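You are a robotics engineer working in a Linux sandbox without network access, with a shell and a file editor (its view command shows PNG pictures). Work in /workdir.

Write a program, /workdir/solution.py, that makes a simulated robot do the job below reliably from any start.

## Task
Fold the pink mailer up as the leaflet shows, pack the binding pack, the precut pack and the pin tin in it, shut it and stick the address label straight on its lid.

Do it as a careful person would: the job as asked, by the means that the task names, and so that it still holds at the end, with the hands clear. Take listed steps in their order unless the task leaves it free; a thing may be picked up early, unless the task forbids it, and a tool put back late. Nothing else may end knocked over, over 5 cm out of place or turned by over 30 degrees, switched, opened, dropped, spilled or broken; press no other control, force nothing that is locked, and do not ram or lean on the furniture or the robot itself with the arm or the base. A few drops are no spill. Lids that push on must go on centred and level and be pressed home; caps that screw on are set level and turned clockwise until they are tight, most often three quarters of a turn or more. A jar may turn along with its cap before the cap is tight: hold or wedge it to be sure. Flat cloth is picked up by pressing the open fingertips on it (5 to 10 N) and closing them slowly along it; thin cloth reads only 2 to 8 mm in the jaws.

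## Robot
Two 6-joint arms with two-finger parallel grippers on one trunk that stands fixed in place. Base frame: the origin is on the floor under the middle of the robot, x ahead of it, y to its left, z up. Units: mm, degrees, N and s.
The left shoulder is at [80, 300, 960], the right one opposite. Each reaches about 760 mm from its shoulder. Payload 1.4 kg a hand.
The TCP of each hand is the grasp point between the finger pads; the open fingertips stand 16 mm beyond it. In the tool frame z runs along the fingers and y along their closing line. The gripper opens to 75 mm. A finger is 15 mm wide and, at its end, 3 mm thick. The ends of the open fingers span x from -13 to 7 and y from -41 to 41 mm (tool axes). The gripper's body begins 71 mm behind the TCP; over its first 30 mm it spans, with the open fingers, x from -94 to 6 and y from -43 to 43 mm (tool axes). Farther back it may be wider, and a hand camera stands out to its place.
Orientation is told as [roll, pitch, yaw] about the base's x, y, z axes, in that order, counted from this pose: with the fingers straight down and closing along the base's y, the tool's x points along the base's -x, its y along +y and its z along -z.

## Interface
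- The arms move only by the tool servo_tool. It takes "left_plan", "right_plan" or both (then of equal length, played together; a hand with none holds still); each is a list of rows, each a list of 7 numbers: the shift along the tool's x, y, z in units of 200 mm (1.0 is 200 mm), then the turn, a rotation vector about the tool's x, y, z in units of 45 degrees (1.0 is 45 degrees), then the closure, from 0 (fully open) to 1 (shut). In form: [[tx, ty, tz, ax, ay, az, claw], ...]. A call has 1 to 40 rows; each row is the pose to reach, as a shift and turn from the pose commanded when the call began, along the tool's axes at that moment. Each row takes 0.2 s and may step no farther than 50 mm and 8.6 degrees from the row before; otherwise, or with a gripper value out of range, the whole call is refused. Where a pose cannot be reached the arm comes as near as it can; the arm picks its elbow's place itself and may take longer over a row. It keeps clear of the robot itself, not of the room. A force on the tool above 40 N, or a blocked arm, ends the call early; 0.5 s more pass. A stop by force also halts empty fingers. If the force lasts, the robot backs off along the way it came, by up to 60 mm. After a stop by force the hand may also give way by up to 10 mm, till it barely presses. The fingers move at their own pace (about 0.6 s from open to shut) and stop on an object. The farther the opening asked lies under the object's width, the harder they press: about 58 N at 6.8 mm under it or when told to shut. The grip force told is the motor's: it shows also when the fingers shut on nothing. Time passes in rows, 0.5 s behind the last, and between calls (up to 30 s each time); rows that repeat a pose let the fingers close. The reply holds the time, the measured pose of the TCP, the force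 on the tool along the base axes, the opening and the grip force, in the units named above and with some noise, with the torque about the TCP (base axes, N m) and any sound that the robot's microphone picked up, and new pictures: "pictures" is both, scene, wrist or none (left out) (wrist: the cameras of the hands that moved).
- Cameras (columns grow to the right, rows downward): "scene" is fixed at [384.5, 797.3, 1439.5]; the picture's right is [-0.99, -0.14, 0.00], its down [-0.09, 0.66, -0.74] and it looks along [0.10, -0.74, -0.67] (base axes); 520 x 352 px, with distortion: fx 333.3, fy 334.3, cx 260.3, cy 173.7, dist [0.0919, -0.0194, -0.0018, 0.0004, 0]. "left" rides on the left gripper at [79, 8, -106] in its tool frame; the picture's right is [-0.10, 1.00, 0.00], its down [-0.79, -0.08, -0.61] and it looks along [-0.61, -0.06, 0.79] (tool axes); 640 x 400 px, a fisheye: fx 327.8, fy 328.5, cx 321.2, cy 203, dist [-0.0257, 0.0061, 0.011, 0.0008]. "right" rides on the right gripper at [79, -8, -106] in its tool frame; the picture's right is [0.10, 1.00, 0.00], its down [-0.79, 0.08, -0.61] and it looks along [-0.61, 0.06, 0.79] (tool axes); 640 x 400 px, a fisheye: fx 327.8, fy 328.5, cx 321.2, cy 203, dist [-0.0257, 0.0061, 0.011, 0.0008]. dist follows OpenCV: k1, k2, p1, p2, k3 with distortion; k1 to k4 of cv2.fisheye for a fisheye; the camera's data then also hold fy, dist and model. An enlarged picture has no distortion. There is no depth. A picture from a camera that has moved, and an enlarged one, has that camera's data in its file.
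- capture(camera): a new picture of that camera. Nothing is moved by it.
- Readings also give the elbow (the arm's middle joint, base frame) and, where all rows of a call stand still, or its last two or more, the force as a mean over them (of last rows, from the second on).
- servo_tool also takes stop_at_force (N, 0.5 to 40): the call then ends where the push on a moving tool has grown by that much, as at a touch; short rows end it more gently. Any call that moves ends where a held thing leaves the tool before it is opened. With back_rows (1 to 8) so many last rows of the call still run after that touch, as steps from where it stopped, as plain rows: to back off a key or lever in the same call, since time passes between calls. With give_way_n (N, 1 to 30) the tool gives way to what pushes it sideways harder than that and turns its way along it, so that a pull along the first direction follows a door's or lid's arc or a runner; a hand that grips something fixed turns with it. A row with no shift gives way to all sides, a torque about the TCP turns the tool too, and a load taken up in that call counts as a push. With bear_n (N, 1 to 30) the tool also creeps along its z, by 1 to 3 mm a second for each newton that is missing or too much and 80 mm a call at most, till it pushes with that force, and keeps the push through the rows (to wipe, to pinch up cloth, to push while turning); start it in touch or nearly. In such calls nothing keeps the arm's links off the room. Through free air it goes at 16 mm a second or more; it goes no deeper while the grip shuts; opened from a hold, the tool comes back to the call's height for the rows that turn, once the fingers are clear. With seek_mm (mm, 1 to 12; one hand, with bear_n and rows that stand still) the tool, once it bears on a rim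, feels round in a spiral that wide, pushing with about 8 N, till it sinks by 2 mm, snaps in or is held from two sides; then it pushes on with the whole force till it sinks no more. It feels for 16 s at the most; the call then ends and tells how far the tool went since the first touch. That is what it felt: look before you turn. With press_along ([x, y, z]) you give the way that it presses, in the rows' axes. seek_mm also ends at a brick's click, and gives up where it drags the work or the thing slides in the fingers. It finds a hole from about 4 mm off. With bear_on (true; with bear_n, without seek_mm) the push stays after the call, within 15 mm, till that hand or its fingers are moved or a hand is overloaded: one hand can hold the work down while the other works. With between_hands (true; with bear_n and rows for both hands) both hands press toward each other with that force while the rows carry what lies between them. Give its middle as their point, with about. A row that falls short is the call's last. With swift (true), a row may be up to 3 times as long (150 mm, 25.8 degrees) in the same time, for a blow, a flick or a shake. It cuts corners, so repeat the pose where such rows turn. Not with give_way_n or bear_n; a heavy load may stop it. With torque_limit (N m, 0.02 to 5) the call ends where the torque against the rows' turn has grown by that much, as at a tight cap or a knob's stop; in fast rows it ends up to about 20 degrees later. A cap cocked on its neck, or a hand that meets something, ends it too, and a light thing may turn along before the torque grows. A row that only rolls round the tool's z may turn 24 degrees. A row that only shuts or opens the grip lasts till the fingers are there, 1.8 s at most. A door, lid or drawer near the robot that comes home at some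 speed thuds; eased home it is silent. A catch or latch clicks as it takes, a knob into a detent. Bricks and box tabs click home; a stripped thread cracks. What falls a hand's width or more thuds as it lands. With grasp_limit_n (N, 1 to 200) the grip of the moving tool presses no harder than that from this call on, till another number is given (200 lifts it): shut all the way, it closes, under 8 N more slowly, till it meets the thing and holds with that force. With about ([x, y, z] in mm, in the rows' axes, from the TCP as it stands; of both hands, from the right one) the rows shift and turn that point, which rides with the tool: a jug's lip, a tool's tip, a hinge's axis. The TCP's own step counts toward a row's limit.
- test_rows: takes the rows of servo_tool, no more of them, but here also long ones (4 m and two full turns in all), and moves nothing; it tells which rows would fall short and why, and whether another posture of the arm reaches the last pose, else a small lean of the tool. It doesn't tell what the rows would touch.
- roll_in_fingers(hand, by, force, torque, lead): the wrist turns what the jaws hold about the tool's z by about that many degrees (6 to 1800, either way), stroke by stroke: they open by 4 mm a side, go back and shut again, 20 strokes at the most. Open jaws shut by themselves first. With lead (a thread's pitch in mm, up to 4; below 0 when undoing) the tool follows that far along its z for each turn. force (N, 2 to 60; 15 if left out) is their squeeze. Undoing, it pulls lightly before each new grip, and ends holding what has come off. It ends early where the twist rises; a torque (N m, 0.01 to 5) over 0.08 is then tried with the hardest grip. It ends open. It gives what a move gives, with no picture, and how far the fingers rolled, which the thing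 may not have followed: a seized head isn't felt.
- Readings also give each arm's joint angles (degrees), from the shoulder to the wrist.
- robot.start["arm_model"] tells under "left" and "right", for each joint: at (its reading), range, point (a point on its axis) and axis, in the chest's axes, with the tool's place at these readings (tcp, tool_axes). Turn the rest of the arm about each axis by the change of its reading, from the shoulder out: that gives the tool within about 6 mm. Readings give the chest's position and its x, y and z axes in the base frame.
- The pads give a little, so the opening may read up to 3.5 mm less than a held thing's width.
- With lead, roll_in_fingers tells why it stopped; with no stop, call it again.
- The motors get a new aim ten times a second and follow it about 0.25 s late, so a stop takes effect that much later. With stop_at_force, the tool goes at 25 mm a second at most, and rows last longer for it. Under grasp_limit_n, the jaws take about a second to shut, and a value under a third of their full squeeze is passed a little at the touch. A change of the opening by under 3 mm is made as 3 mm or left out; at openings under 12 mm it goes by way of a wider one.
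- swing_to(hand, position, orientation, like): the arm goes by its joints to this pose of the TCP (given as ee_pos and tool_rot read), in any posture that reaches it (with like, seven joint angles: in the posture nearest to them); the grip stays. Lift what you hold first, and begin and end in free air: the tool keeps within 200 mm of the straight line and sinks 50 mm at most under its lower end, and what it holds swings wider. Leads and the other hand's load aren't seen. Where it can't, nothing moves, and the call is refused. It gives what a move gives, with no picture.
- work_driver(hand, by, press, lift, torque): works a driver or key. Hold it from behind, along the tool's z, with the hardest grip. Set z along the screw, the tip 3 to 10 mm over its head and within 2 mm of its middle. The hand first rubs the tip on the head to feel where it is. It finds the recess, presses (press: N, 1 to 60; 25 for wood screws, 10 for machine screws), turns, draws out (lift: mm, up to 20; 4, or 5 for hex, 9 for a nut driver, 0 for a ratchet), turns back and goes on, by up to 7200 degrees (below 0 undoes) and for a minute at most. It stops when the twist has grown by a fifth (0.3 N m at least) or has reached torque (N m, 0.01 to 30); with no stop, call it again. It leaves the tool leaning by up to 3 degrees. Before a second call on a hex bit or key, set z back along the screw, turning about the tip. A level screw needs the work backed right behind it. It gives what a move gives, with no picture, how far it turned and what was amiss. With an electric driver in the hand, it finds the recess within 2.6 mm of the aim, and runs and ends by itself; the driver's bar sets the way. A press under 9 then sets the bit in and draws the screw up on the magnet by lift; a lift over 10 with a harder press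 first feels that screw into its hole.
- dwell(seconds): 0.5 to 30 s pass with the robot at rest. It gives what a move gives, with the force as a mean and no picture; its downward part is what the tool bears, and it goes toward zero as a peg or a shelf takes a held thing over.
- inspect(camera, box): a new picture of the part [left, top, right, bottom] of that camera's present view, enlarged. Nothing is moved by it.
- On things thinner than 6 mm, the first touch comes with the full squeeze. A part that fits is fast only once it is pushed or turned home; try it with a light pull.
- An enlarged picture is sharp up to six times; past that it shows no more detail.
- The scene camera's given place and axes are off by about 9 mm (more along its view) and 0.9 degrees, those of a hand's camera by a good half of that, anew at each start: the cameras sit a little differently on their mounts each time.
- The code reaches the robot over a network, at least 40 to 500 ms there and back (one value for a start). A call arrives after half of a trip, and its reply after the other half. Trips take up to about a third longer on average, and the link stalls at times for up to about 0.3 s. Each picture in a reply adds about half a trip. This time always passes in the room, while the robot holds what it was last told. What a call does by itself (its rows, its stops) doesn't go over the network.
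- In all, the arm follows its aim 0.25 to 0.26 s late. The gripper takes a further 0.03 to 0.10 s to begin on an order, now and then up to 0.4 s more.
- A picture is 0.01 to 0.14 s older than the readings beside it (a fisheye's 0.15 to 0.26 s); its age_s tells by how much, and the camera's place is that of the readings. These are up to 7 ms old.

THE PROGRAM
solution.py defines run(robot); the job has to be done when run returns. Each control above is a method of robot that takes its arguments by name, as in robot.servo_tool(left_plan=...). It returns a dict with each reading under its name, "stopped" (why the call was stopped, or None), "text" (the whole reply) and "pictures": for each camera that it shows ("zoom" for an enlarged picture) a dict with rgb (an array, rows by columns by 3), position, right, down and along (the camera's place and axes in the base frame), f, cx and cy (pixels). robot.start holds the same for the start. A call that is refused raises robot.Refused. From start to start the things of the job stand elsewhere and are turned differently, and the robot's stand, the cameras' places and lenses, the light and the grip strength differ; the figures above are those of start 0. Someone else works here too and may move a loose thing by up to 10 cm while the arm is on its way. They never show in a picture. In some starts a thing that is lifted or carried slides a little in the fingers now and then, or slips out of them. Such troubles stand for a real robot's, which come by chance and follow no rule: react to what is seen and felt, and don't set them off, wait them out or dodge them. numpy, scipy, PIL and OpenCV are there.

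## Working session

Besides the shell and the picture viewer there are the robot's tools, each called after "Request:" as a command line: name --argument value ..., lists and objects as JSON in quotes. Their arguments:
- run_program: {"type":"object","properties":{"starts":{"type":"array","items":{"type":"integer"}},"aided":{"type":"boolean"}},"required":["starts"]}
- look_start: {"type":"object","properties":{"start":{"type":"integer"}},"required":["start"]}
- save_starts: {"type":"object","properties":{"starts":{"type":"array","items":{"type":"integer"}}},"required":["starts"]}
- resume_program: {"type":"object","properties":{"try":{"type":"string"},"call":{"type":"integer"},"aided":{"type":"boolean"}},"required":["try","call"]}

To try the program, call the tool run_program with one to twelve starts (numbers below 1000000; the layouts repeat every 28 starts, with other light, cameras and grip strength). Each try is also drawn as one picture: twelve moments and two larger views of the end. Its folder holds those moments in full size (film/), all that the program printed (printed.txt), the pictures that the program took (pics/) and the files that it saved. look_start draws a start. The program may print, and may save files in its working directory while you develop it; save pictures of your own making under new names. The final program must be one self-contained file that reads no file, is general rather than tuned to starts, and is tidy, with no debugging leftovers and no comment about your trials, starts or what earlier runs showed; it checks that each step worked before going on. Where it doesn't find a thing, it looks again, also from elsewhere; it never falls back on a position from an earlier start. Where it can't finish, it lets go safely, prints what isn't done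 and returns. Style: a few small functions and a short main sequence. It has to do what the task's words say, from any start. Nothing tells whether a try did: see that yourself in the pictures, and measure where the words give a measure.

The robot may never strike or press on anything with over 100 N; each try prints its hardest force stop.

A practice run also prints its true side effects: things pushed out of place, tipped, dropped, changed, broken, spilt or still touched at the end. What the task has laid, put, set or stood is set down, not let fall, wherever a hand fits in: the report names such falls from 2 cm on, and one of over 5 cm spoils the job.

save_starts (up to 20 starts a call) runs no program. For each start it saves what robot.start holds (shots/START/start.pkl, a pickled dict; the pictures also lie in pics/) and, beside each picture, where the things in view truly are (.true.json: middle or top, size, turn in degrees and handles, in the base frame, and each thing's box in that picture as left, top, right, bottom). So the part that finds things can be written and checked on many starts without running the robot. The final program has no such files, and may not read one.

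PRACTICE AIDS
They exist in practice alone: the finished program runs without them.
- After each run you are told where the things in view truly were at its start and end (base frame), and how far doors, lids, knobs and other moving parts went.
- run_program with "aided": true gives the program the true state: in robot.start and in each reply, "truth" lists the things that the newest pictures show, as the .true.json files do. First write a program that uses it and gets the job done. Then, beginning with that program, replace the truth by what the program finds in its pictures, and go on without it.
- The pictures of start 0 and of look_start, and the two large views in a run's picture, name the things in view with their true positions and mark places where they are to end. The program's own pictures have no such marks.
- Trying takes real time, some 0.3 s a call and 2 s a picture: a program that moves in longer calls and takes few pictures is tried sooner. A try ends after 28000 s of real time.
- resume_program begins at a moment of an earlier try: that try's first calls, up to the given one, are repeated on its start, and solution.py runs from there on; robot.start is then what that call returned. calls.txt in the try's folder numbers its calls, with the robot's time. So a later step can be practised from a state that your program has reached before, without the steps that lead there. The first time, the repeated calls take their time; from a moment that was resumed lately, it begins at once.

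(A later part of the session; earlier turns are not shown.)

```bash
cd /workdir && cat src/dev3.py src/dev4.py
```

```text
class Abort(Exception): pass

def way(g, paths, step=30.0, turn=7.0, hold=0, **kw):
    """paths: hand -> list of (true pose, gap mm or None); equal lengths."""
    hands = list(paths)
    prev = {h: (g.cmd[h], g.claw[h]) for h in hands}
    seq = {h: [] for h in hands}
    for k in range(len(paths[hands[0]])):
        goal = {h: (g.rd(h, paths[h][k][0]), prev[h][1] if paths[h][k][1] is None else 1 - paths[h][k][1] / 75) for h in hands}
        n = 1
        for h in hands:
            D = inv(prev[h][0]) @ goal[h][0]
            n = max(n, int(np.ceil(max(np.linalg.norm(D[:3, 3]) / step, np.linalg.norm(rotvec(D[:3, :3])) / turn))))
        for h in hands:
            D = inv(prev[h][0]) @ goal[h][0]
            rv = np.radians(rotvec(D[:3, :3]))
            seq[h] += [(prev[h][0] @ pose(D[:3, 3] * i / n, Rotation.from_rotvec(rv * i / n).as_matrix()), prev[h][1] + (goal[h][1] - prev[h][1]) * i / n) for i in range(1, n + 1)]
        prev = goal
    for h in hands:
        seq[h] += [seq[h][-1]] * hold
    for a in range(0, len(seq[hands[0]]), 40):
        plans = {}
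        for h in hands:
            plans[h + '_plan'] = [[float(v) for v in (*(inv(g.cmd[h]) @ T)[:3, 3] / 200, *rotvec((inv(g.cmd[h]) @ T)[:3, :3]) / 45, np.clip(c, 0, 1))] for T, c in seq[h][a:a + 40]]
            g.cmd[h], g.claw[h] = seq[h][a:a + 40][-1]
        r = g.call('servo_tool', **plans, **kw)
        short = [k + ': ' + str(r[k]) for k in r if 'out of reach' in k or 'short' in k]
        if r['stopped'] and 'held thing left' in r['stopped']:
            say('  (', r['stopped'][:70], ')')
            for h in SIDE: g.cmd[h] = g.read(h)
            return way(g, {h: paths[h][-1:] for h in hands}, step, turn, hold, **kw)
        if r['stopped'] or short:
            say('  STOPPED', r['stopped'], short); raise Abort()
    return r

def go(g, h, *items, **kw):
    return way(g, {h: [i if isinstance(i, tuple) else (i, None) for i in items]}, **kw)

def lifted(T, dz):
    return pose(T[:3, 3] + (0, 0, dz), T[:3, :3])

def backed(T, d):
    return T @ pose((0, 0, -d))

def press(g, h, T, force=15, gap=0):
    g.ttravel(h, lifted(T, 70), claw=1 - gap / 75)
    go(g, h, lifted(T, 15), step=20)
    go(g, h, T, load(h, T, (0, 0, -force)), step=10, hold=1)

def unpress(g, h, T, up=70):
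    go(g, h, T, lifted(T, 15), lifted(T, up), step=20)

def slide(g, h, M0, M1, spot, yaw0, force=8, tilt=0):
    turn = (rotvec(M1[:3, :3] @ M0[:3, :3].T)[2] + 180) % 360 - 180
    p0, p1 = apply(M0, (*spot, 2)), apply(M1, (*spot, 2))
    Ts = [at(p0 + (p1 - p0) * t, lean(yaw0 + turn * t, tilt)) for t in np.linspace(0, 1, 21)]
    press(g, h, Ts[0], force, 75)
    drag = unit(p1 - p0 + 1e-6) * 0.45 * force
    go(g, h, *[load(h, T, drag + (0, 0, -force)) for T in Ts], load(h, Ts[-1], (0, 0, -force)), step=15, hold=1)
    g.rep(h, 'slid')
    unpress(g, h, Ts[-1])

class Crease:
    """x: outward along the flat flap, y: towards the side it folds to."""
    def __init__(self, M, name, along=0, angles={}):
        parent, point, w, _ = PANELS[name]
        F = M @ panel_poses(angles)[parent]
        p = vec(*point, 1) + along * vec(abs(w[1]), abs(w[0]), 0)
        self.o, self.x, self.y = apply(F, p), F[:3, :3] @ vec(*w, 0), F[:3, 2]
        self.az = np.degrees(np.arctan2(-self.x[1], -self.x[0]))
    def dir(self, a):
        return self.x * np.cos(np.radians(a)) + self.y * np.sin(np.radians(a))
    def p(self, x, y):
        return self.o + self.x * x + self.y * y
    def arc(self, a, r, behind=0):
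        return self.o + self.dir(a) * r - self.dir(a + 90) * behind

def flick(g, h, C, L, roll, top=55, gap=30):
    R = lean(C.az, 7, roll); e = low_point(R, gap)
    A = lambda p: at(p, R, e)
    arc = lambda a, N, f: load(h, A(C.arc(a, L, 1)), -N * C.dir(a) + f * C.dir(a + 90), e)
    g.ttravel(h, A(C.p(L + 8, 70)), claw=1 - gap / 75)
    go(g, h, A(C.p(L + 8, 14)), step=20)
    go(g, h, load(h, A(C.p(L + 8, -1)), (0, 0, -1.5), e), step=8)
    go(g, h, arc(0, 7, -1.5), step=8, hold=1); g.rep(h, 'pushed', e)
    go(g, h, *[arc(a, 6, 1) for a in range(0, top + 1, 5)]); g.rep(h, 'up', e); g.look('flick', None, h)
    go(g, h, A(C.arc(top - 12, L + 20)), A(C.p(L + 25, L * 0.7)), step=12, hold=1); g.look('off', None, h)

def slide2(g, M0, M1, spots, force=6, mu=0.5, tilt=20):
    turn = (rotvec(M1[:3, :3] @ M0[:3, :3].T)[2] + 180) % 360 - 180
    mid = vec(*np.mean(list(spots.values()), 0), 0)
    c0, c1 = apply(M0, mid), apply(M1, mid)
    Ms = [pose(c0 + (c1 - c0) * t, rot(UP, turn * t) @ M0[:3, :3]) @ pose(-mid) for t in np.linspace(0, 1, 21)]
    R = {h: lean(-50 * SIDE[h], tilt) for h in SIDE}
    Ts = {h: [at(apply(M, (*spots[h], 2)), R[h]) for M in Ms] for h in SIDE}
    for h in SIDE: g.ttravel(h, lifted(Ts[h][0], 60), claw=1)
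    way(g, {h: [(lifted(Ts[h][0], 15), 0)] for h in SIDE}, step=20)
    way(g, {h: [(Ts[h][0], 0), (load(h, Ts[h][0], (0, 0, -force)), 0)] for h in SIDE}, step=10, hold=1)
    g.look('pressed', None, 'left')
    way(g, {h: [(load(h, b, unit(b[:3, 3] - a[:3, 3]) * mu * force + (0, 0, -force)), 0) for a, b in zip(Ts[h], Ts[h][1:])] for h in SIDE}, step=20, hold=1)
    for h in SIDE: g.rep(h, 'slid'); say('   wanted', apply(Ts[h][-1], TIP))
    way(g, {h: [(load(h, Ts[h][-1], (0, 0, -force)), 0), (Ts[h][-1], 0), (lifted(Ts[h][-1], 15), 0), (lifted(Ts[h][-1], 70), 0)] for h in SIDE}, step=20)

def run(robot):
    g = Rig2(robot, START)
    if RESUME: resume(g, *RESUME)
    try:
        main(g)
    except Abort:
        say('ABORT')
    finally:
        g.save()

START, RESUME, B = 19, None, [160, 100, 400, 340]

# ---- believed state + dry run ----
class Box:
    M = None
    angles = {}
    def W(self, *p): return apply(self.M, p)
    def D(self, *p): return self.M[:3, :3] @ vec(*p)
    @property
    def yaw(self): return np.degrees(np.arctan2(self.M[1, 0], self.M[0, 0]))
    def F(self, name, **over): return self.M @ panel_poses({**self.angles, **over})[name]
box = Box()
NAMES = {'front wall': 'front', 'back wall': 'back', 'tuck flap': 'tuck', 'lid': 'lid'}
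for s_ in ('left', 'right'):
    NAMES.update({s_ + ' outer wall': s_ + ' outer', s_ + ' wall top': s_ + ' top', s_ + ' inner wall': s_ + ' inner', s_ + ' front ear': s_ + ' front ear', s_ + ' back ear': s_ + ' back ear', s_ + ' lid wing': s_ + ' wing'})
DRY = False

def MM(x, y, yaw): return pose((x, y, 740), rot(UP, yaw))

def sync(g):
    box.M = g.M(); box.angles = {NAMES[k]: t['now'] for k, t in g.parts.items() if k in NAMES}

def observe(g, tag='', cam='scene', **expect):
    if DRY:
        box.angles = {**box.angles, **{k.replace('_', ' '): v for k, v in expect.items()}}
        return
    r = g.call('inspect', camera='scene', box=B) if cam == 'scene' else g.call('capture', camera=cam)
    sync(g)
    m = g.parts['pink mailer']
    seen = {NAMES.get(t['name'][12:]) for t in r.get('truth') or []}
    box.seen = seen
    short = lambda k: ''.join(w[0] for w in k.split()) if ' ' in k else k
    say(f'[{g.n}] {tag}', [int(c) for c in m['centre']], int(m['yaw']), 'tilt', m['tilt'], ' '.join(f'{short(k)}{"" if k in seen else "?"}={v:.0f}' for k, v in box.angles.items() if abs(v) > 2.5 and (abs(v - 90) > 3.5 or k.split()[-1] in ('wing', 'tuck', 'lid'))) + g.__dict__.pop('steered', ''))

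def hold_pose(F, point, into, flip=1):
    """Tool pose with the jaws about a panel (frame F, flat coordinates), tip at point, pointing along into."""
    return at(apply(F, (*point, 1)), F[:3, :3] @ axes(vec(*into, 0), y=vec(0, 0, flip)))

def about(p, axis, deg):
    R = rot(axis, deg)
    return pose(p - R @ p, R)

def gaps(g, h, tag='', **over):
    if DRY: say('   gaps', tag, h, card_gaps(h, g.true(h, g.cmd[h]), 75 * (1 - g.claw[h]), box.M, {**box.angles, **{k.replace('_', ' '): v for k, v in over.items()}}))

class Fake:
    def __init__(self, start): self.start = start; self.g = None
    def reply(self):
        r = dict(self.start, stopped=None, pictures={}, truth=[])
        for h in SIDE:
            r[h + '_ee_pos'] = self.g.cmd[h][:3, 3]; r[h + '_tool_rot'] = R_to_rpy(self.g.cmd[h][:3, :3])
        return r
    def servo_tool(self, **kw):
        Ts = {}
        n = max(len(kw.get(h + '_plan', [])) for h in SIDE)
        for h in SIDE:
            rows = [pose(vec(*r[:3]) * 200, Rotation.from_rotvec(np.radians(vec(*r[3:6]) * 45)).as_matrix()) for r in kw.get(h + '_plan', [])]
            Ts[h] = [self.g.cmd[h] @ inv(rows[-1]) @ D for D in rows] if rows else [self.g.cmd[h]] * n
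        s = ''
        for h in SIDE:
            if h + '_plan' in kw:
                q, m = min((ik(h, T) for T in Ts[h]), key=lambda e: e[1]); st = min(stand_gap(h, T) for T in Ts[h])
                if m < 7: s += f' {h} ik {m:.0f} q={np.round(q)}'
                if st < 20: s += f' {h} stand {st:.0f}'
        ag = min(arm_gap(a, b) for a, b in zip(Ts['left'], Ts['right']))
        if ag < 20: s += f' arms {ag:.0f}'
        if s: say(f'   !! [{self.g.n}] line {[f.lineno for f in __import__("traceback").extract_stack() if f.filename == "EXP"]}' + s)
        return self.reply()
    def __getattr__(self, name): return lambda **kw: self.reply()

def run(robot):
    g = Rig2(robot, START)
    if isinstance(robot, Fake): robot.g = g
    if RESUME: resume(g, *RESUME)
    if 'pink mailer' in g.parts: sync(g)
    try:
        main(g)
    except Abort:
        say('ABORT')
    finally:
        if not DRY: g.save()

def audit(tag, h, items, skip=()):
    """items: (pose, gap, angles) -> least gaps per panel over a path (dry run only)."""
    if not DRY: return
    least = {}
    for T, gap, over in items:
        for k, v in card_gaps(h, T, gap, over.get('M', box.M), {**box.angles, **{k: v for k, v in over.items() if k != 'M'}}, 10).items():
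            least[k] = tuple(min(a, b) for a, b in zip(v, least.get(k, v)))
    say('   audit', tag, h, least)

def compliance(h, T, point=TIP):
    P_, A_, _ = joint_frames(h, ik(h, T)[0])
    J = np.cross(A_, apply(T, point) - P_)
    return J.T @ (J / STIFF[:, None]) / 1000

def steer(g, h, items, F=None, limit=10, gain=0.7, point=TIP, extra=None, tol=99, rides=None, **kw):
    """items: (pose, gap, directions); the push along these directions grows until the tip keeps up."""
    f = np.zeros(len(items[0][2])) if F is None else np.array(F, float)
    for k, (T, gap, D) in enumerate(items):
        D = np.array(D)
        now = (lambda: g.true(rides[0]) @ inv(rides[1]) @ T) if rides else (lambda: T)
        for _ in range(4):
            go(g, h, (load(h, now(), f @ D + (0 if extra is None else extra[k]), point), gap), **kw)
            e = D @ (apply(now(), point) - g.tip(h, point))
            if DRY: break
            f = f + gain * np.linalg.solve(D @ compliance(h, T, point) @ D.T, e)
            f *= min(1, limit / (np.linalg.norm(f) + 1e-9))
            if np.linalg.norm(e) < tol: break
    g.steered = f' e{e} f{f}'
    return f

def need(name, lo, hi):
    if not DRY and name in box.seen and not lo <= box.angles[name] <= hi: say('  NEED', name, lo, hi); raise Abort()
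```

```bash
cd /workdir && cat exp/steps.py
```

```text
EDGE = 300
OTHER = {'left': 'right', 'right': 'left'}
SPOTS = [(s * u, v) for s in (1, -1) for u, v in ((124, 0), (115, 86), (115, -86), (110, 185), (50, -90), (50, 180), (60, 0))]

def aim(h, az, tilt, roll, rake=0):
    return lean(box.yaw + 90 - SIDE[h] * (90 - az), tilt, SIDE[h] * roll) @ rot((0, 1, 0), -rake)

def spot(h, u, v, w):
    return box.W(-SIDE[h] * u, v, w)

def between(M0, M1, t, centre=(0, 0, 0)):
    turn = rotvec(M1[:3, :3] @ M0[:3, :3].T)[2]
    c0, c1 = apply(M0, centre), apply(M1, centre)
    return pose(c0 + (c1 - c0) * t, rot(UP, turn * t) @ M0[:3, :3]) @ pose(-np.array(centre, float))

def slide_step(g, M1):
    n = int(max(np.linalg.norm(apply(M1, p) - box.W(*p)) for p in ((-130, 0, 0), (130, 0, 0))) / 30) + 2
    Ms = [between(box.M, M1, t, (0, 55, 0)) for t in np.linspace(0, 1, n)]
    R = {h: lean(-25 * SIDE[h], -3, 0) for h in SIDE}
    kw = dict(bear_n=1.5, press_along=[float(v) for v in R['left'].T @ -UP])
    tracks = [[apply(M, (*s, 0)) for M in Ms] for s in SPOTS]
    good = {h: [t for t in tracks if min(p[0] for p in t) > EDGE + 35 and min(ik(h, at(p, R[h]))[1] for p in (t[0], t[-1])) > 8] for h in SIDE}
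    a, b = max(((a, b) for a in good['left'] for b in good['right']), key=lambda ab: min(p[1] - q[1] for p, q in zip(*ab)))
    track = {'left': a, 'right': b}
    p = {h: track[h][0].copy() for h in SIDE}
    for h in SIDE: g.ttravel(h, at(p[h] + 60 * UP, R[h]), claw=1)
    way(g, {h: [(at(p[h] + 15 * UP, R[h]), 0), (at(p[h], R[h]), 0)] for h in SIDE}, step=15)
    way(g, {h: [(at(p[h], R[h]), 0)] for h in SIDE}, hold=5, **kw)
    offset = {h: g.tip(h) - p[h] for h in SIDE}
    for k in range(1, n + 8):
        lag = {h: (track[h][min(k, n - 1)] + offset[h] - g.tip(h)) * (1, 1, 0) for h in SIDE}
        if k >= n and max(np.linalg.norm(e) for e in lag.values()) < 4: break
        p = {h: p[h] + lag[h] * min(0.8, 35 / np.linalg.norm(lag[h])) for h in SIDE}
        way(g, {h: [(at(p[h], R[h]), 0)] for h in SIDE}, step=4, hold=1, **kw)
    say('   calls', k, n, lag)
    way(g, {h: [(at(track[h][-1] + 5 * UP, R[h]), 0), (at(track[h][-1] + 70 * UP, R[h]), 0)] for h in SIDE}, step=15)
    for h in SIDE: g.swing(h, lifted(g.cmd[h], 10))
    box.M = M1

def slide_to(g, goal, tol=15):
    for _ in range(6):
        c = vec(0, 55, 0)
        miss = max(np.linalg.norm(apply(goal, p) - box.W(*p)) for p in ((-100, -100, 0), (100, 100, 0)))
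        if miss < tol: return
        slide_step(g, between(box.M, goal, min(1.08, 200 / miss), c)); observe(g, f'slid {miss:.0f}')

def front_wall(g, u=45, tilt0=12):
    H = at(spot('left', 50, 42, 3), aim('left', 0, 42, 0))
    press(g, 'left', H, 24); observe(g, 'held')
    h = 'right'; C = Crease(box.M, 'front', u); L = 61.3; depth = 75 * np.sin(np.radians(tilt0)) - 4
    def W(p, tilt, gap, F=(0, 0, 0)):
        R = lean(C.az, tilt, 90) @ rot((0, 1, 0), -15); e = low_point(R, gap)
        return load(h, at(p, R, e), vec(*F), e), gap
    g.ttravel(h, W(C.p(L + 6, 70), tilt0, 75)[0], claw=0)
    go(g, h, W(C.p(L + 6, -depth), tilt0, 75), step=12, hold=1)
    def arc(a):
        tilt, gap = np.interp(a, (0, 50), (tilt0, 22)), np.interp(a, (20, 90), (75, 30))
        e = C.arc(a, L) + depth * lean(C.az, tilt)[:, 2] if a < 68 else C.arc(a, L - depth)
        return W(e, tilt, gap, -np.interp(a, (0, 40, 70, 100), (6, 5, 3, 1.5)) * C.dir(a) + np.interp(a, (0, 140), (1.2, 2.2)) * C.dir(a + 90))
    go(g, h, W(C.p(L, -depth), tilt0, 75, -6 * C.x), step=6, hold=1)
    go(g, h, *[arc(a) for a in range(0, 40, 2)]); observe(g, '40'); g.look('', [330, 110, 570, 260], h)
    go(g, h, *[arc(a) for a in range(40, 145, 4)], hold=1); observe(g, 'peak', front=138)
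    g.call('dwell', seconds=30)
    go(g, h, *[W(C.arc(a, L - 12), 18, 30) for a in range(140, 69, -10)]); observe(g, 'free', front=85)
    T = hold_pose(box.F('front', front=88), (62, -90), (-np.sin(np.radians(25)), np.cos(np.radians(25))), -1)
    go(g, h, (T, 30), step=15, hold=1); go(g, h, (T, 0), hold=4); g.rep(h, 'grip'); audit('grip', h, [(T, 0, {})])
    unpress(g, 'left', H, 100); observe(g, 'gripped', front=88)
    box.G = inv(box.M) @ T

def carry(g, h, M1, **kw):
    go(g, h, *[lifted(between(box.M, M1, t) @ box.G, 3 * (t < 1)) for t in np.linspace(0.1, 1, 10)], hold=2, **kw)
    box.M = M1

def bearing(h, force=8):
    return load(h, box.M @ box.G, (0, 0, -force))

def tipped(h, roll, pitch, pivot=150):
    """The mailer's pose with the side of this hand and the back raised."""
    s = SIDE[h]
    return box.M @ about(vec(s * pivot, 0, 0), (0, s, 0), roll) @ about(vec(0, -58.5, 0), (1, 0, 0), pitch)

LID_GRIP = hold_pose(np.eye(4), (-55, 212), (np.cos(np.radians(13)), -np.sin(np.radians(13))), -1)
def lid_hand(M, back, lid): return M @ panel_poses({'back': back, 'lid': lid})['lid'] @ LID_GRIP

def take_lid(g):
    h, o = 'left', 'right'
    M0 = box.M; up = tipped(h, 16, 5); T = lid_hand(up, 0, 0)
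    g.ttravel(h, lifted(backed(T, 90), 60), claw=0.3)
    go(g, o, up @ box.G, step=10, hold=2); observe(g, 'tipped'); box.M = M0
    go(g, h, backed(T, 90), T, step=20, hold=1)
    go(g, h, (T, 0), hold=4); g.rep(h, 'lid grip')

def back_wall(g, peak=166):
    h, o = 'left', 'right'; M0 = box.M
    ts = np.linspace(0.1, 1, 10)
    Ms = [tipped(h, 16 * (1 - t * t), 5 * (1 - t)) for t in ts]
    way(g, {h: [(lid_hand(M, 35 * t, 5 * t), 0) for M, t in zip(Ms, ts)], o: [(M @ box.G, 0) for M in Ms]})
    go(g, o, bearing(o, 12), step=10); observe(g, 'raised', back=50); box.M = M0
    D = [box.D(0, 1, 0), UP]; f = None
    for keys in ([(45, 0), (55, -10)], [(65, -22), (75, -35)], [(90, -50), (105, -60), (120, -68), (135, -74)], [(150, -80), (peak - 6, -84), (peak, -86)]):
        f = steer(g, h, [(lid_hand(M0, b, l), 0, D) for b, l in keys], f, tol=6); observe(g, str(keys[-1])); box.M = M0
    g.call('dwell', seconds=30)
    steer(g, h, [(lid_hand(M0, b, l), 0, D) for b, l in [(150, -72), (130, -56), (110, -40), (97, -25)]], tol=6); observe(g, 'back'); box.M = M0
    T = lid_hand(M0, 92, -30)
    go(g, h, T, (T, 50), hold=2); go(g, h, backed(T, 100)); observe(g, 'free', back=88, lid=-33); need('back', 80, 100)

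def ear(g, h, wall, peak=150, r=40, dwell=0):
    name = f'{h} {wall} ear'
    C = Crease(box.M, name, {'front': -58.5 - 32, 'back': 58.5 + 16}[wall], box.angles)
    def R(a):
        if wall == 'back': return aim(h, *(vec(-8, 50, 80) + vec(45, -5, 25) * max(a, 0) / 150))
        return aim(h, -12, 45, 15)
    def T(a, behind=5): return at(C.arc(a, r, behind), R(a))
    a0 = box.angles.get(name, 0)
    start = at(C.arc(a0, r + 8, 22) if a0 < 30 else C.arc(a0, r, 14), R(a0)); entry = [backed(start, 60), start]
    angles = np.linspace(a0, peak, int((peak - a0) / 17) + 2)
    leave = [T(peak - 30), T(100), T(65), backed(T(65), 70)]
    audit(name, h, [(backed(entry[1], d), 0, {}) for d in (0, 30, 60, 90)]); audit(name, h, [(T(a), 0, {name: a}) for a in angles])
    g.ttravel(h, lifted(entry[0], 40), claw=1)
    go(g, h, *entry, step=20); M0 = box.M
    steer(g, h, [(T(a), 0, [C.dir(a + 90)]) for a in (*angles, peak)], limit=4); observe(g, name); box.M = M0
    for _ in range(dwell): g.call('dwell', seconds=30)
    go(g, h, *leave, lifted(leave[-1], 40)); observe(g, 'free', **{name: 85}); box.M = M0; need(name, 65, 100)

def chain_pose(h, C, outer, top, r, tilt, rake, gap, lead):
    p = C.arc(outer, 62) + 4.7 * C.dir(outer + top / 2) + r * C.dir(outer + top) - 1.5 * C.dir(outer + top + 90)
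    R = aim(h, 0, tilt, 90, rake); e = vec(1, -SIDE[h] * (gap / 2 + lead), 18)
    return at(p, R, e), gap, [C.dir(outer + top + 90), C.dir(outer + top)]

def under_chain(g, h):
    o = OTHER[h]; M0 = box.M
    C = Crease(M0, h + ' outer', -12)
    under = at(C.p(107, 6), aim(h, 0, 50, 90))
    outside = at(C.p(150, 12), aim(h, 0, 50, 90))
    g.ttravel(h, lifted(outside, 80), claw=1)
    go(g, h, outside, step=20)
    go(g, o, tipped(h, 8, 2, 150 if h == 'left' else 93) @ box.G, step=10, hold=2); observe(g, 'tipped'); box.M = M0
    go(g, h, under, step=15)
    way(g, {h: [chain_pose(h, C, 14, 3, 42, 50, 0, 0, 3)[:2], chain_pose(h, C, 26, 10, 41, 50, 3, 0, 3)[:2]], o: [(M0 @ box.G, 0), (bearing(o), 0)]}, step=10); observe(g, 'lifted'); box.M = M0

def roll_chain(g, h):
    M0 = box.M; C = Crease(M0, h + ' outer', -12)
    keys = np.array([(45, 20, 38, 50, 5, 0, 3), (90, 45, 33, 40, 20, 10, 3), (90, 90, 40, 15, 25, 58, 1.5), (90, 130, 47, 5, 25, 54, 0), (90, 165, 53, 2, 25, 26, 0)], float)
    f = None; least = []
    for a, b in zip(keys, keys[1:]):
        ks = [a + (b - a) * t for t in (0.25, 0.5, 0.75, 1)]
        path = [chain_pose(h, C, *k) for k in ks]
        least += [(*p[:2], {h + ' outer': k[0], h + ' top': k[1] / 2, h + ' inner': k[1] / 2}) for p, k in zip(path, ks)]
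        f = steer(g, h, path, f, limit=4, step=12); observe(g, str(b[:2])); box.M = M0
    audit('side wall', h, least)
    T = lambda z: at(C.p(-2.4, z), aim(h, 0, 0, 90, 25))
    go(g, h, (T(18), 0), hold=6, grasp_limit_n=5); g.rep(h, 'pinch')
    for F in (8, 12, 15):
        r = go(g, h, (load(h, T(12), (0, 0, -F)), 0), step=4, hold=3)
        if 'click' in r.get('heard', ''): break
    observe(g, 'pinched', **{h + ' outer': 90, h + ' top': 90, h + ' inner': 90}); need(h + ' top', 83, 97)
    go(g, h, (T(10), 0), (T(10), 20), (T(25), 20), hold=1)
    return T(25)

def side_grip(h): return inv(box.M) @ at(Crease(box.M, h + ' outer', -12).p(-2.4, 25), aim(h, 0, 0, 90, 25))

def side_wall(g, h):
    under_chain(g, h)
    return roll_chain(g, h)
```

```bash
cd /workdir && cat exp/steps2.py exp/steps3.py exp/steps4.py exp/e29.py exp/e30.py exp/e31.py exp/e32.py
```

```text
from scipy.spatial import cKDTree
XYZ = np.eye(3)
def reach(g, h, T, gap=None, tol=2):
    return steer(g, h, [(T, gap, XYZ)], None, limit=3, tol=tol, hold=1)

def panel_points(name):
    poly = np.array(PANELS[name][3], np.float32); lo, hi = poly.min(0), poly.max(0)
    P = [(u, v, 1) for u in np.linspace(lo[0], hi[0], int((hi[0] - lo[0]) / 12) + 2) for v in np.linspace(lo[1], hi[1], int((hi[1] - lo[1]) / 12) + 2) if cv2.pointPolygonTest(poly, (u, v), True) > -3]
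    return np.array(P)
CLOUD = {n: panel_points(n) for n in PANELS}

def route(g, h, T, claw=None, held=0):
    tree = cKDTree(np.vstack([apply(box.M @ P, CLOUD[n]) for n, P in panel_poses(box.angles).items()]))
    other = g.true(OTHER[h], g.cmd[OTHER[h]])
    gap = 75 * (1 - min(g.claw[h], g.claw[h] if claw is None else claw))
    def room(T):
        c = np.vstack([spheres(h, T), apply(T, [(0, s * gap / 2, z) for s in (1, -1) for z in (10, -25)] + [(-45, 0, -35), (0, 0, 10)])])
        r = np.concatenate([SPH[:, 3], (9, 14, 9, 14, 20, held)])
        return min((tree.query(c)[0] - r).min(), (c[:, 2] - r).min() - 740, stand_gap(h, T), arm_gap(*((T, other) if h == 'left' else (other, T))))
    def least(qs):
        return min(room(joint_frames(h, a + (b - a) * t)[2]) for a, b in zip(qs, qs[1:]) for t in np.linspace(0, 1, int(np.abs(b - a).max() / 4) + 2))
    T0 = g.true(h, g.cmd[h]); q0, q1 = ik(h, T0)[0], ik(h, T)[0]
    want = min(room(T0), room(T), 25) - 3
    def drawn(q, k): return q + k * vec(0, -22, 8, 10, 0, 0)
    options = [[], [drawn(q0, 1), drawn(q1, 1)], [drawn(q0, 1)], [drawn(q1, 1)], [drawn(q0, 2), drawn(q1, 2)], [drawn(q0, 3), drawn(q1, 3)]]
    best = (-99, None)
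    for via in options:
        via = [np.clip(q, Q_LOW + 8, Q_HIGH - 8) for q in via]
        m = least([q0, *via, q1])
        if m > best[0]: best = (m, via)
        if m >= want: break
    if best[0] < want: say('   route', h, 'room', int(best[0]), 'want', int(want), 'via', len(best[1]))
    g.ttravel(h, *[joint_frames(h, q)[2] for q in best[1]], T, claw=claw)

def pack(g, h, name, width, across, slot, place_az, rake):
    t = g.parts[name]; p = vec(*t['centre'][:2], 747)
    az0 = np.degrees(np.arctan2(p[1] - 300 * SIDE[h], p[0] - 60))
    az = min((t['yaw'] + a for a in across), key=lambda a: abs((a - az0 + 180) % 360 - 180))
    T = at(p, lean(az, rake)); P = at(box.W(*slot, 8), lean(box.yaw + place_az, rake))
    route(g, h, lifted(backed(T, 30), 40), claw=0)
    go(g, h, lifted(T, 25), step=25); reach(g, h, T)
    go(g, h, (g.true(h, g.cmd[h]), 0), hold=6, grasp_limit_n=12); g.rep(h, 'grip ' + name)
    go(g, h, lifted(T, 20), lifted(backed(T, 30), 40), step=20)
    route(g, h, lifted(P, 95), held=40)
    audit(name, h, [(lifted(P, d), width + 5, {}) for d in (0, 20, 40)])
    reach(g, h, lifted(P, 25)); reach(g, h, P); g.rep(h, 'set')
    go(g, h, (g.true(h, g.cmd[h]), width + 6), hold=2)
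    go(g, h, lifted(P, 100), step=20); observe(g, name)
    if not DRY:
        g.call('capture', camera=h); t = g.parts[name]; say('   ', apply(inv(box.M), t['centre']), t['yaw'] - box.yaw, t['tilt'])

def home(g, h): route(g, h, at((300, 300 * SIDE[h], 930), lean(0, 0)))

def hold_wall(g, h):
    box.G = side_grip(h); T = box.M @ box.G
    route(g, h, lifted(T, 70), claw=1 - 28 / 75)
    go(g, h, lifted(T, 45)); reach(g, h, T)
    go(g, h, (g.true(h, g.cmd[h]), 0), hold=6, grasp_limit_n=20); g.rep(h, 'hold')

def drop_wall(g, h):
    T = box.M @ box.G
    go(g, h, T, (T, 25), hold=2); go(g, h, lifted(T, 75))

def wrap(g, h, name, along, dip, rake, flip, peak, r=42, dwell=1):
    C = Crease(box.M, name, along, box.angles); M0 = box.M
    side = flip * -SIDE[h]
    R = axes(-C.dir(dip), y=side * C.dir(dip + 90)) @ rot((0, 1, 0), rake)
    def T(a, slack, r=r, behind=3):
        p = C.arc(a, r, behind); gap = float(np.clip((p - C.o) @ C.dir(dip + 90) + 1 + slack, 20, 74))
        return at(p, R, vec(1, side * gap / 2, 18)), gap
    angles = [*np.arange(0, peak - 10, 15), peak]
    path = [T(a, np.interp(a, (dip + 100, peak), (28, 0)), behind=np.interp(a, (0, 90), (6, 1))) for a in angles]
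    entry = [T(-25, 28, r + 45), T(-25, 28)]
    audit(name, h, [(*p, {}) for p in entry]); audit(name, h, [(*p, {name: a}) for p, a in zip(path, angles)])
    route(g, h, entry[0][0], claw=1 - entry[0][1] / 75)
    go(g, h, *entry, step=20)
    f = None; rides = OTHER[h], g.true(OTHER[h])
    for k in range(0, len(path), 3):
        f = steer(g, h, [(*p, [C.dir(a + 90), C.dir(a)]) for p, a in zip(path[k:k + 3], angles[k:k + 3])], f, limit=4, rides=rides, tol=5); observe(g, f'{name} {angles[k:k + 3][-1]}'); box.M = M0
    for _ in range(dwell): g.call('dwell', seconds=30)
    leave = [T(peak - 20, 25), T(110, 28), T(85, 28)]
    go(g, h, *leave, (backed(leave[-1][0], 55), 74), step=15); observe(g, 'free', **{name: 90})

def clamp(g, h, T, gap=40, back=60):
    audit('clamp', h, [(backed(T, d), gap, {}) for d in (0, 20, 40, back)])
    route(g, h, backed(T, back), claw=1 - gap / 75)
    go(g, h, backed(T, 20), step=20); reach(g, h, T)
    go(g, h, (g.true(h, g.cmd[h]), 0), hold=6, grasp_limit_n=30); g.rep(h, 'clamp'); observe(g, 'clamped')

def unclamp(g, h, gap=30, back=60):
    T = g.true(h)
    go(g, h, T, (T, gap), hold=2); go(g, h, backed(T, back), step=20)

def corner(h, rake=28):
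    s = -SIDE[h]; a = np.radians(rake)
    return hold_pose(box.F('lid'), (s * 48, 224), (-s * np.cos(a), -np.sin(a)), s)

def swing_lid(g, h, T, keys, **kw):
    """keys: (mailer pose, lid angle); T is the clamp's pose now."""
    G = inv(box.F('lid')) @ T; path = []; M0, l0 = box.M, box.angles['lid']
    for M, l in keys:
        path += [between(M0, M, t) @ panel_poses({**box.angles, 'lid': l0 + (l - l0) * t})['lid'] @ G for t in np.linspace(0.2, 1, 5)]
        M0, l0 = M, l
    go(g, h, *path, step=15, hold=1); reach(g, h, path[-1], tol=3)
    box.M = M0; box.angles['lid'] = l0
    return path[-1]
def tuck_pose(C, a, r, dip, rake, slack, behind=1):
    R = axes(-C.dir(dip), y=C.dir(dip + 90)) @ rot((0, 1, 0), rake)
    t = np.radians(a - dip)
    gap = float(np.clip(r * np.sin(t) + 2 + max(0, r * np.cos(t) * np.tan(np.radians(dip))) + slack, 20 if a < 90 else 0, 74))
    return at(C.arc(a, r, behind), R, vec(1, gap / 2, 18)), gap

def fold_tuck(g, peak=140, h='right', u=25, dip=-5, rake=-27):
    M0 = box.M; C = Crease(box.M, 'tuck', u, box.angles)
    angles = [0, 15, 30, 45, 60, 75, 90, 105, 120, 130, peak]
    P = lambda a, slack, behind=1: tuck_pose(C, a, np.interp(a, (0, 90), (44, 42)), dip, rake, slack, behind)
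    path = [P(a, np.interp(a, (100, 130), (22, 0)), np.interp(a, (0, 90), (6, 1))) for a in angles]
    e0 = P(-20, 28); entry = [(pose(box.D(90, 0, 0)) @ e0[0], e0[1]), e0]
    audit('tuck', h, [(*p, {}) for p in entry]); audit('tuck', h, [(*p, {'tuck': a}) for p, a in zip(path, angles)])
    route(g, h, entry[0][0], claw=1 - entry[0][1] / 75)
    go(g, h, *entry, step=20)
    f = None; rides = OTHER[h], g.true(OTHER[h])
    for k in range(0, len(path), 3):
        f = steer(g, h, [(*p, [C.dir(a + 90), C.dir(a)]) for p, a in zip(path[k:k + 3], angles[k:k + 3])], f, limit=6, rides=rides, tol=4); observe(g, f'tuck {angles[k:k + 3][-1]}', tuck=peak); box.M = M0
    need('tuck', 110, 180)
    g.call('dwell', seconds=30)
    leave = [P(peak - 20, 22), P(95, 25), P(70, 25)]
    go(g, h, *leave, (backed(leave[-1][0], 30), 70), step=15); observe(g, 'free', tuck=84)

def lid_finger(l, tilt, gap, back, u=35, rake=-18):
    """The rear finger on the lid's outside."""
    p = apply(box.F('lid', lid=l), (u, 235.1 - back, -0.5))
    R = rot(box.D(1, 0, 0), tilt) @ axes(-UP, y=-box.D(0, 1, 0)) @ rot((0, 1, 0), rake)
    return at(p, R, vec(1, -gap / 2, 18))

def shut(g, h='right', u=25):
    M0 = box.M; l0 = box.angles['lid']; t0 = box.angles['tuck']
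    def P(l, a, r, tilt, slack, behind=1):
        return tuck_pose(Crease(M0, 'tuck', u, {**box.angles, 'lid': l}), a, r, tilt - l, -18, slack, behind)
    first = P(l0, t0, 36, 16, 18, 6)
    route(g, h, lifted(first[0], 25), claw=1 - first[1] / 75)
    go(g, h, first, step=15, hold=1); observe(g, 'astride'); box.M = M0
    f = None
    for l, a, r, tilt, slack in [(l0 + 3, 95, 36, 14, 12), (l0 + 9, 110, 36, 11, 7), (10, 118, 36, 8, 3), (21, 118, 36, 6, 0), (33, 118, 35, 6, 0), (45, 118, 34, 17, 0), (55, 117, 33, 28, 0), (62, 116, 32, 36, 0), (68, 115, 31, 42, 0)]:
        T, gap = P(l, a, r, tilt, slack); audit(f'{l} gap {gap:.0f}', h, [(T, gap, {'lid': l, 'tuck': a})])
        f = steer(g, h, [(T, gap, XYZ)], f, limit=3, tol=3, step=8); observe(g, f'lid {l} tuck {a} gap {g.last[h + "_finger_gap"]}', lid=l); box.M = M0
        if not DRY and g.parts['pink mailer']['tilt'] > 8: raise Abort()
    need("lid", 62, 90); need('tuck', 100, 140)
    for l, tilt, gap, back in [(70, 30, 39, 27), (73, 20, 46, 27), (77, 12, 52, 27), (83, 3, 55, 27), (90, 0, 55, 27)]:
        T = lid_finger(l, tilt, gap, back, u); e = vec(1, -gap / 2, 18); audit(f'{l}', h, [(T, gap, {'lid': l, 'tuck': 100})])
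        f = steer(g, h, [(T, gap, XYZ)], f, limit=3, point=e, tol=3, step=8); observe(g, f'lid {l}', lid=l); box.M = M0
    for F in (4, 8, 14):
        go(g, h, (load(h, T, (0, 0, -F), e), 55), hold=2); observe(g, f'press {F}'); box.M = M0
    go(g, h, T, lifted(T, 60), step=15); observe(g, 'off')
    g.call('dwell', seconds=30); observe(g, 'later')
def label(g, tag):
    observe(g, tag)
    if DRY: return
    t = g.parts['address label']; say('    label', t['centre'], t['yaw'], t['tilt'], t['size'], t['foot_top_z'], 'in box', apply(inv(box.M), t['centre']), t['yaw'] - box.yaw, 'feeder', g.parts['label feeder']['centre'])

def shove(g, h, M1):
    R = lambda M: M[:3, :3] @ lean(90 + 50, 0)
    T = lambda M: at(apply(M, (0, 0, 62)), R(M))
    route(g, h, lifted(T(box.M), 40), claw=0)
    go(g, h, T(box.M), load(h, T(box.M), (0, 0, -5)), step=10)
    go(g, h, *[load(h, T(between(box.M, M1, t)), (0, 0, -5)) for t in np.linspace(0.1, 1, 10)], step=10, hold=1)
    go(g, h, T(M1), lifted(T(M1), 50), step=15); box.M = M1; observe(g, 'shoved')

def take_label(g, tilt=60, roll=90, h='right'):
    t = g.parts['address label']; F = pose(t['centre'], rot(UP, t['yaw']))
    T = at(apply(F, (0, -31, 0)), lean(t['yaw'] + 90, tilt, roll)); back = pose(-35 * F[:3, 1])
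    route(g, h, lifted(back @ T, 45), claw=1 - 26 / 75)
    go(g, h, back @ T, step=15); reach(g, h, back @ T); reach(g, h, T); g.rep(h, 'at label'); g.call('capture', camera=h)
    T1 = g.true(h, g.cmd[h])
    go(g, h, (T1, 0), hold=6, grasp_limit_n=25); g.rep(h, 'gripped'); label(g, 'gripped'); g.call('capture', camera=h)
    for d in (10, 25, 50):
        go(g, h, lifted(pose(-0.4 * d * F[:3, 1]) @ T1, d), step=6, hold=1); g.rep(h, f'up {d}'); label(g, 'up')
    g.call('capture', camera=h)

def stick_label(g, tilt=60, roll=90, h='right', o='left'):
    M0 = box.M
    def T(z, tl, v=None):
        v = 45 - 76 * np.cos(np.arcsin(min(z, 60) / 76)) if v is None else v
        return at(apply(M0, (0, v, 62 + z)), lean(box.yaw + 90, tl, roll))
    route(g, h, T(85, tilt, -20), held=80); reach(g, h, T(55, tilt, -20)); label(g, 'over'); g.call('capture', camera=h); g.call('capture', camera=o)
    for z, tl in ((42, tilt), (35, tilt), (27, tilt), (20, tilt), (13, tilt), (7, tilt)):
        reach(g, h, T(z, tl)); label(g, f'z {z}')
    P = lambda u, v: at(apply(M0, (u, v, 62)), lean(box.yaw + 30, 15, 0))
    route(g, o, lifted(P(0, 25), 50), claw=1); go(g, o, P(0, 25), load(o, P(0, 25), (0, 0, -6)), step=10, hold=2); label(g, 'pressed')
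    T1 = g.true(h, g.cmd[h])
    go(g, h, (T1, 6), hold=3); label(g, 'opened'); g.call('capture', camera=h)
    for d, e in ((10, 0), (22, 0), (28, 30), (28, 80)): go(g, h, pose(box.D(e, -d, e / 3)) @ T1, step=6, hold=1); g.rep(h); label(g, f'out {d}')
    route(g, h, at((350, -300, 900), lean(0, 20)))
    go(g, o, P(0, 25), lifted(P(0, 25), 20), step=10)
    for u, v in ((0, 0), (0, -30), (18, -35), (-18, -35), (18, 35), (-18, 35)):
        go(g, o, lifted(P(u, v), 20), P(u, v), load(o, P(u, v), (0, 0, -6)), step=10, hold=2); go(g, o, P(u, v), lifted(P(u, v), 20), step=10)
    go(g, o, lifted(P(0, 0), 70), hold=3); label(g, 'done'); g.call('capture', camera=o)
RESUME = (50, 445)
def main(g):
    box.G = side_grip('left'); carry(g, 'left', MM(400, 0, -60)); drop_wall(g, 'left'); observe(g, 'carried')
    a = np.radians(12)
    T = hold_pose(box.F('lid'), (-60, 165), (np.cos(a), -np.sin(a)), -1); clamp(g, 'left', T, back=95); M = MM(402, 0, -90)
    T = swing_lid(g, 'left', T, [(box.M, -10), (M, 15)]); observe(g, 'raised')
    fold_tuck(g)
    route(g, 'right', at((400, -260, 900), lean(20, 20)))
    swing_lid(g, 'left', T, [(box.M, -8)]); observe(g, 'upright')
    wrap(g, 'right', 'right wing', 174, 18, 12, 1, 150)
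    a = np.radians(20)
    clamp(g, 'right', hold_pose(box.F('tuck'), (24, 252), (-np.sin(a), -np.cos(a)), 1), back=55)
    unclamp(g, 'left', back=95); observe(g, 'free')
    wrap(g, 'left', 'left wing', 174, 18, 12, 1, 150)
    route(g, 'left', at((400, 380, 900), lean(0, 10)))
    unclamp(g, 'right', back=55); observe(g, 'free')
    shut(g)
RESUME = (53, 557)
def main(g):
    observe(g, 'start'); shut(g)
RESUME = (55, 602)
def main(g):
    h = 'right'
    route(g, 'left', at((330, 420, 900), lean(0, 10)))
    route(g, h, at((500, -120, 900), lean(0, 20)), claw=0); go(g, h, g.true(h, g.cmd[h]), hold=3)
    g.call('capture', camera=h); g.call('inspect', camera=h, box=[200, 0, 440, 200])
    route(g, h, at((520, -190, 830), lean(40, 50)), claw=0); go(g, h, g.true(h, g.cmd[h]), hold=3)
    g.call('capture', camera=h); g.call('inspect', camera=h, box=[200, 50, 440, 250])
    g.call('inspect', camera='scene', box=[60, 50, 230, 220]); g.call('inspect', camera='scene', box=[230, 100, 320, 180])
    route(g, 'left', at((560, 170, 950), lean(0, 50)), claw=0); go(g, 'left', g.true('left', g.cmd['left']), hold=3)
    g.call('capture', camera='left'); g.call('inspect', camera='left', box=[160, 200, 480, 400])
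RESUME = (55, 602)
B = [230, 110, 370, 250]
def main(g):
    take_label(g); stick_label(g)
```

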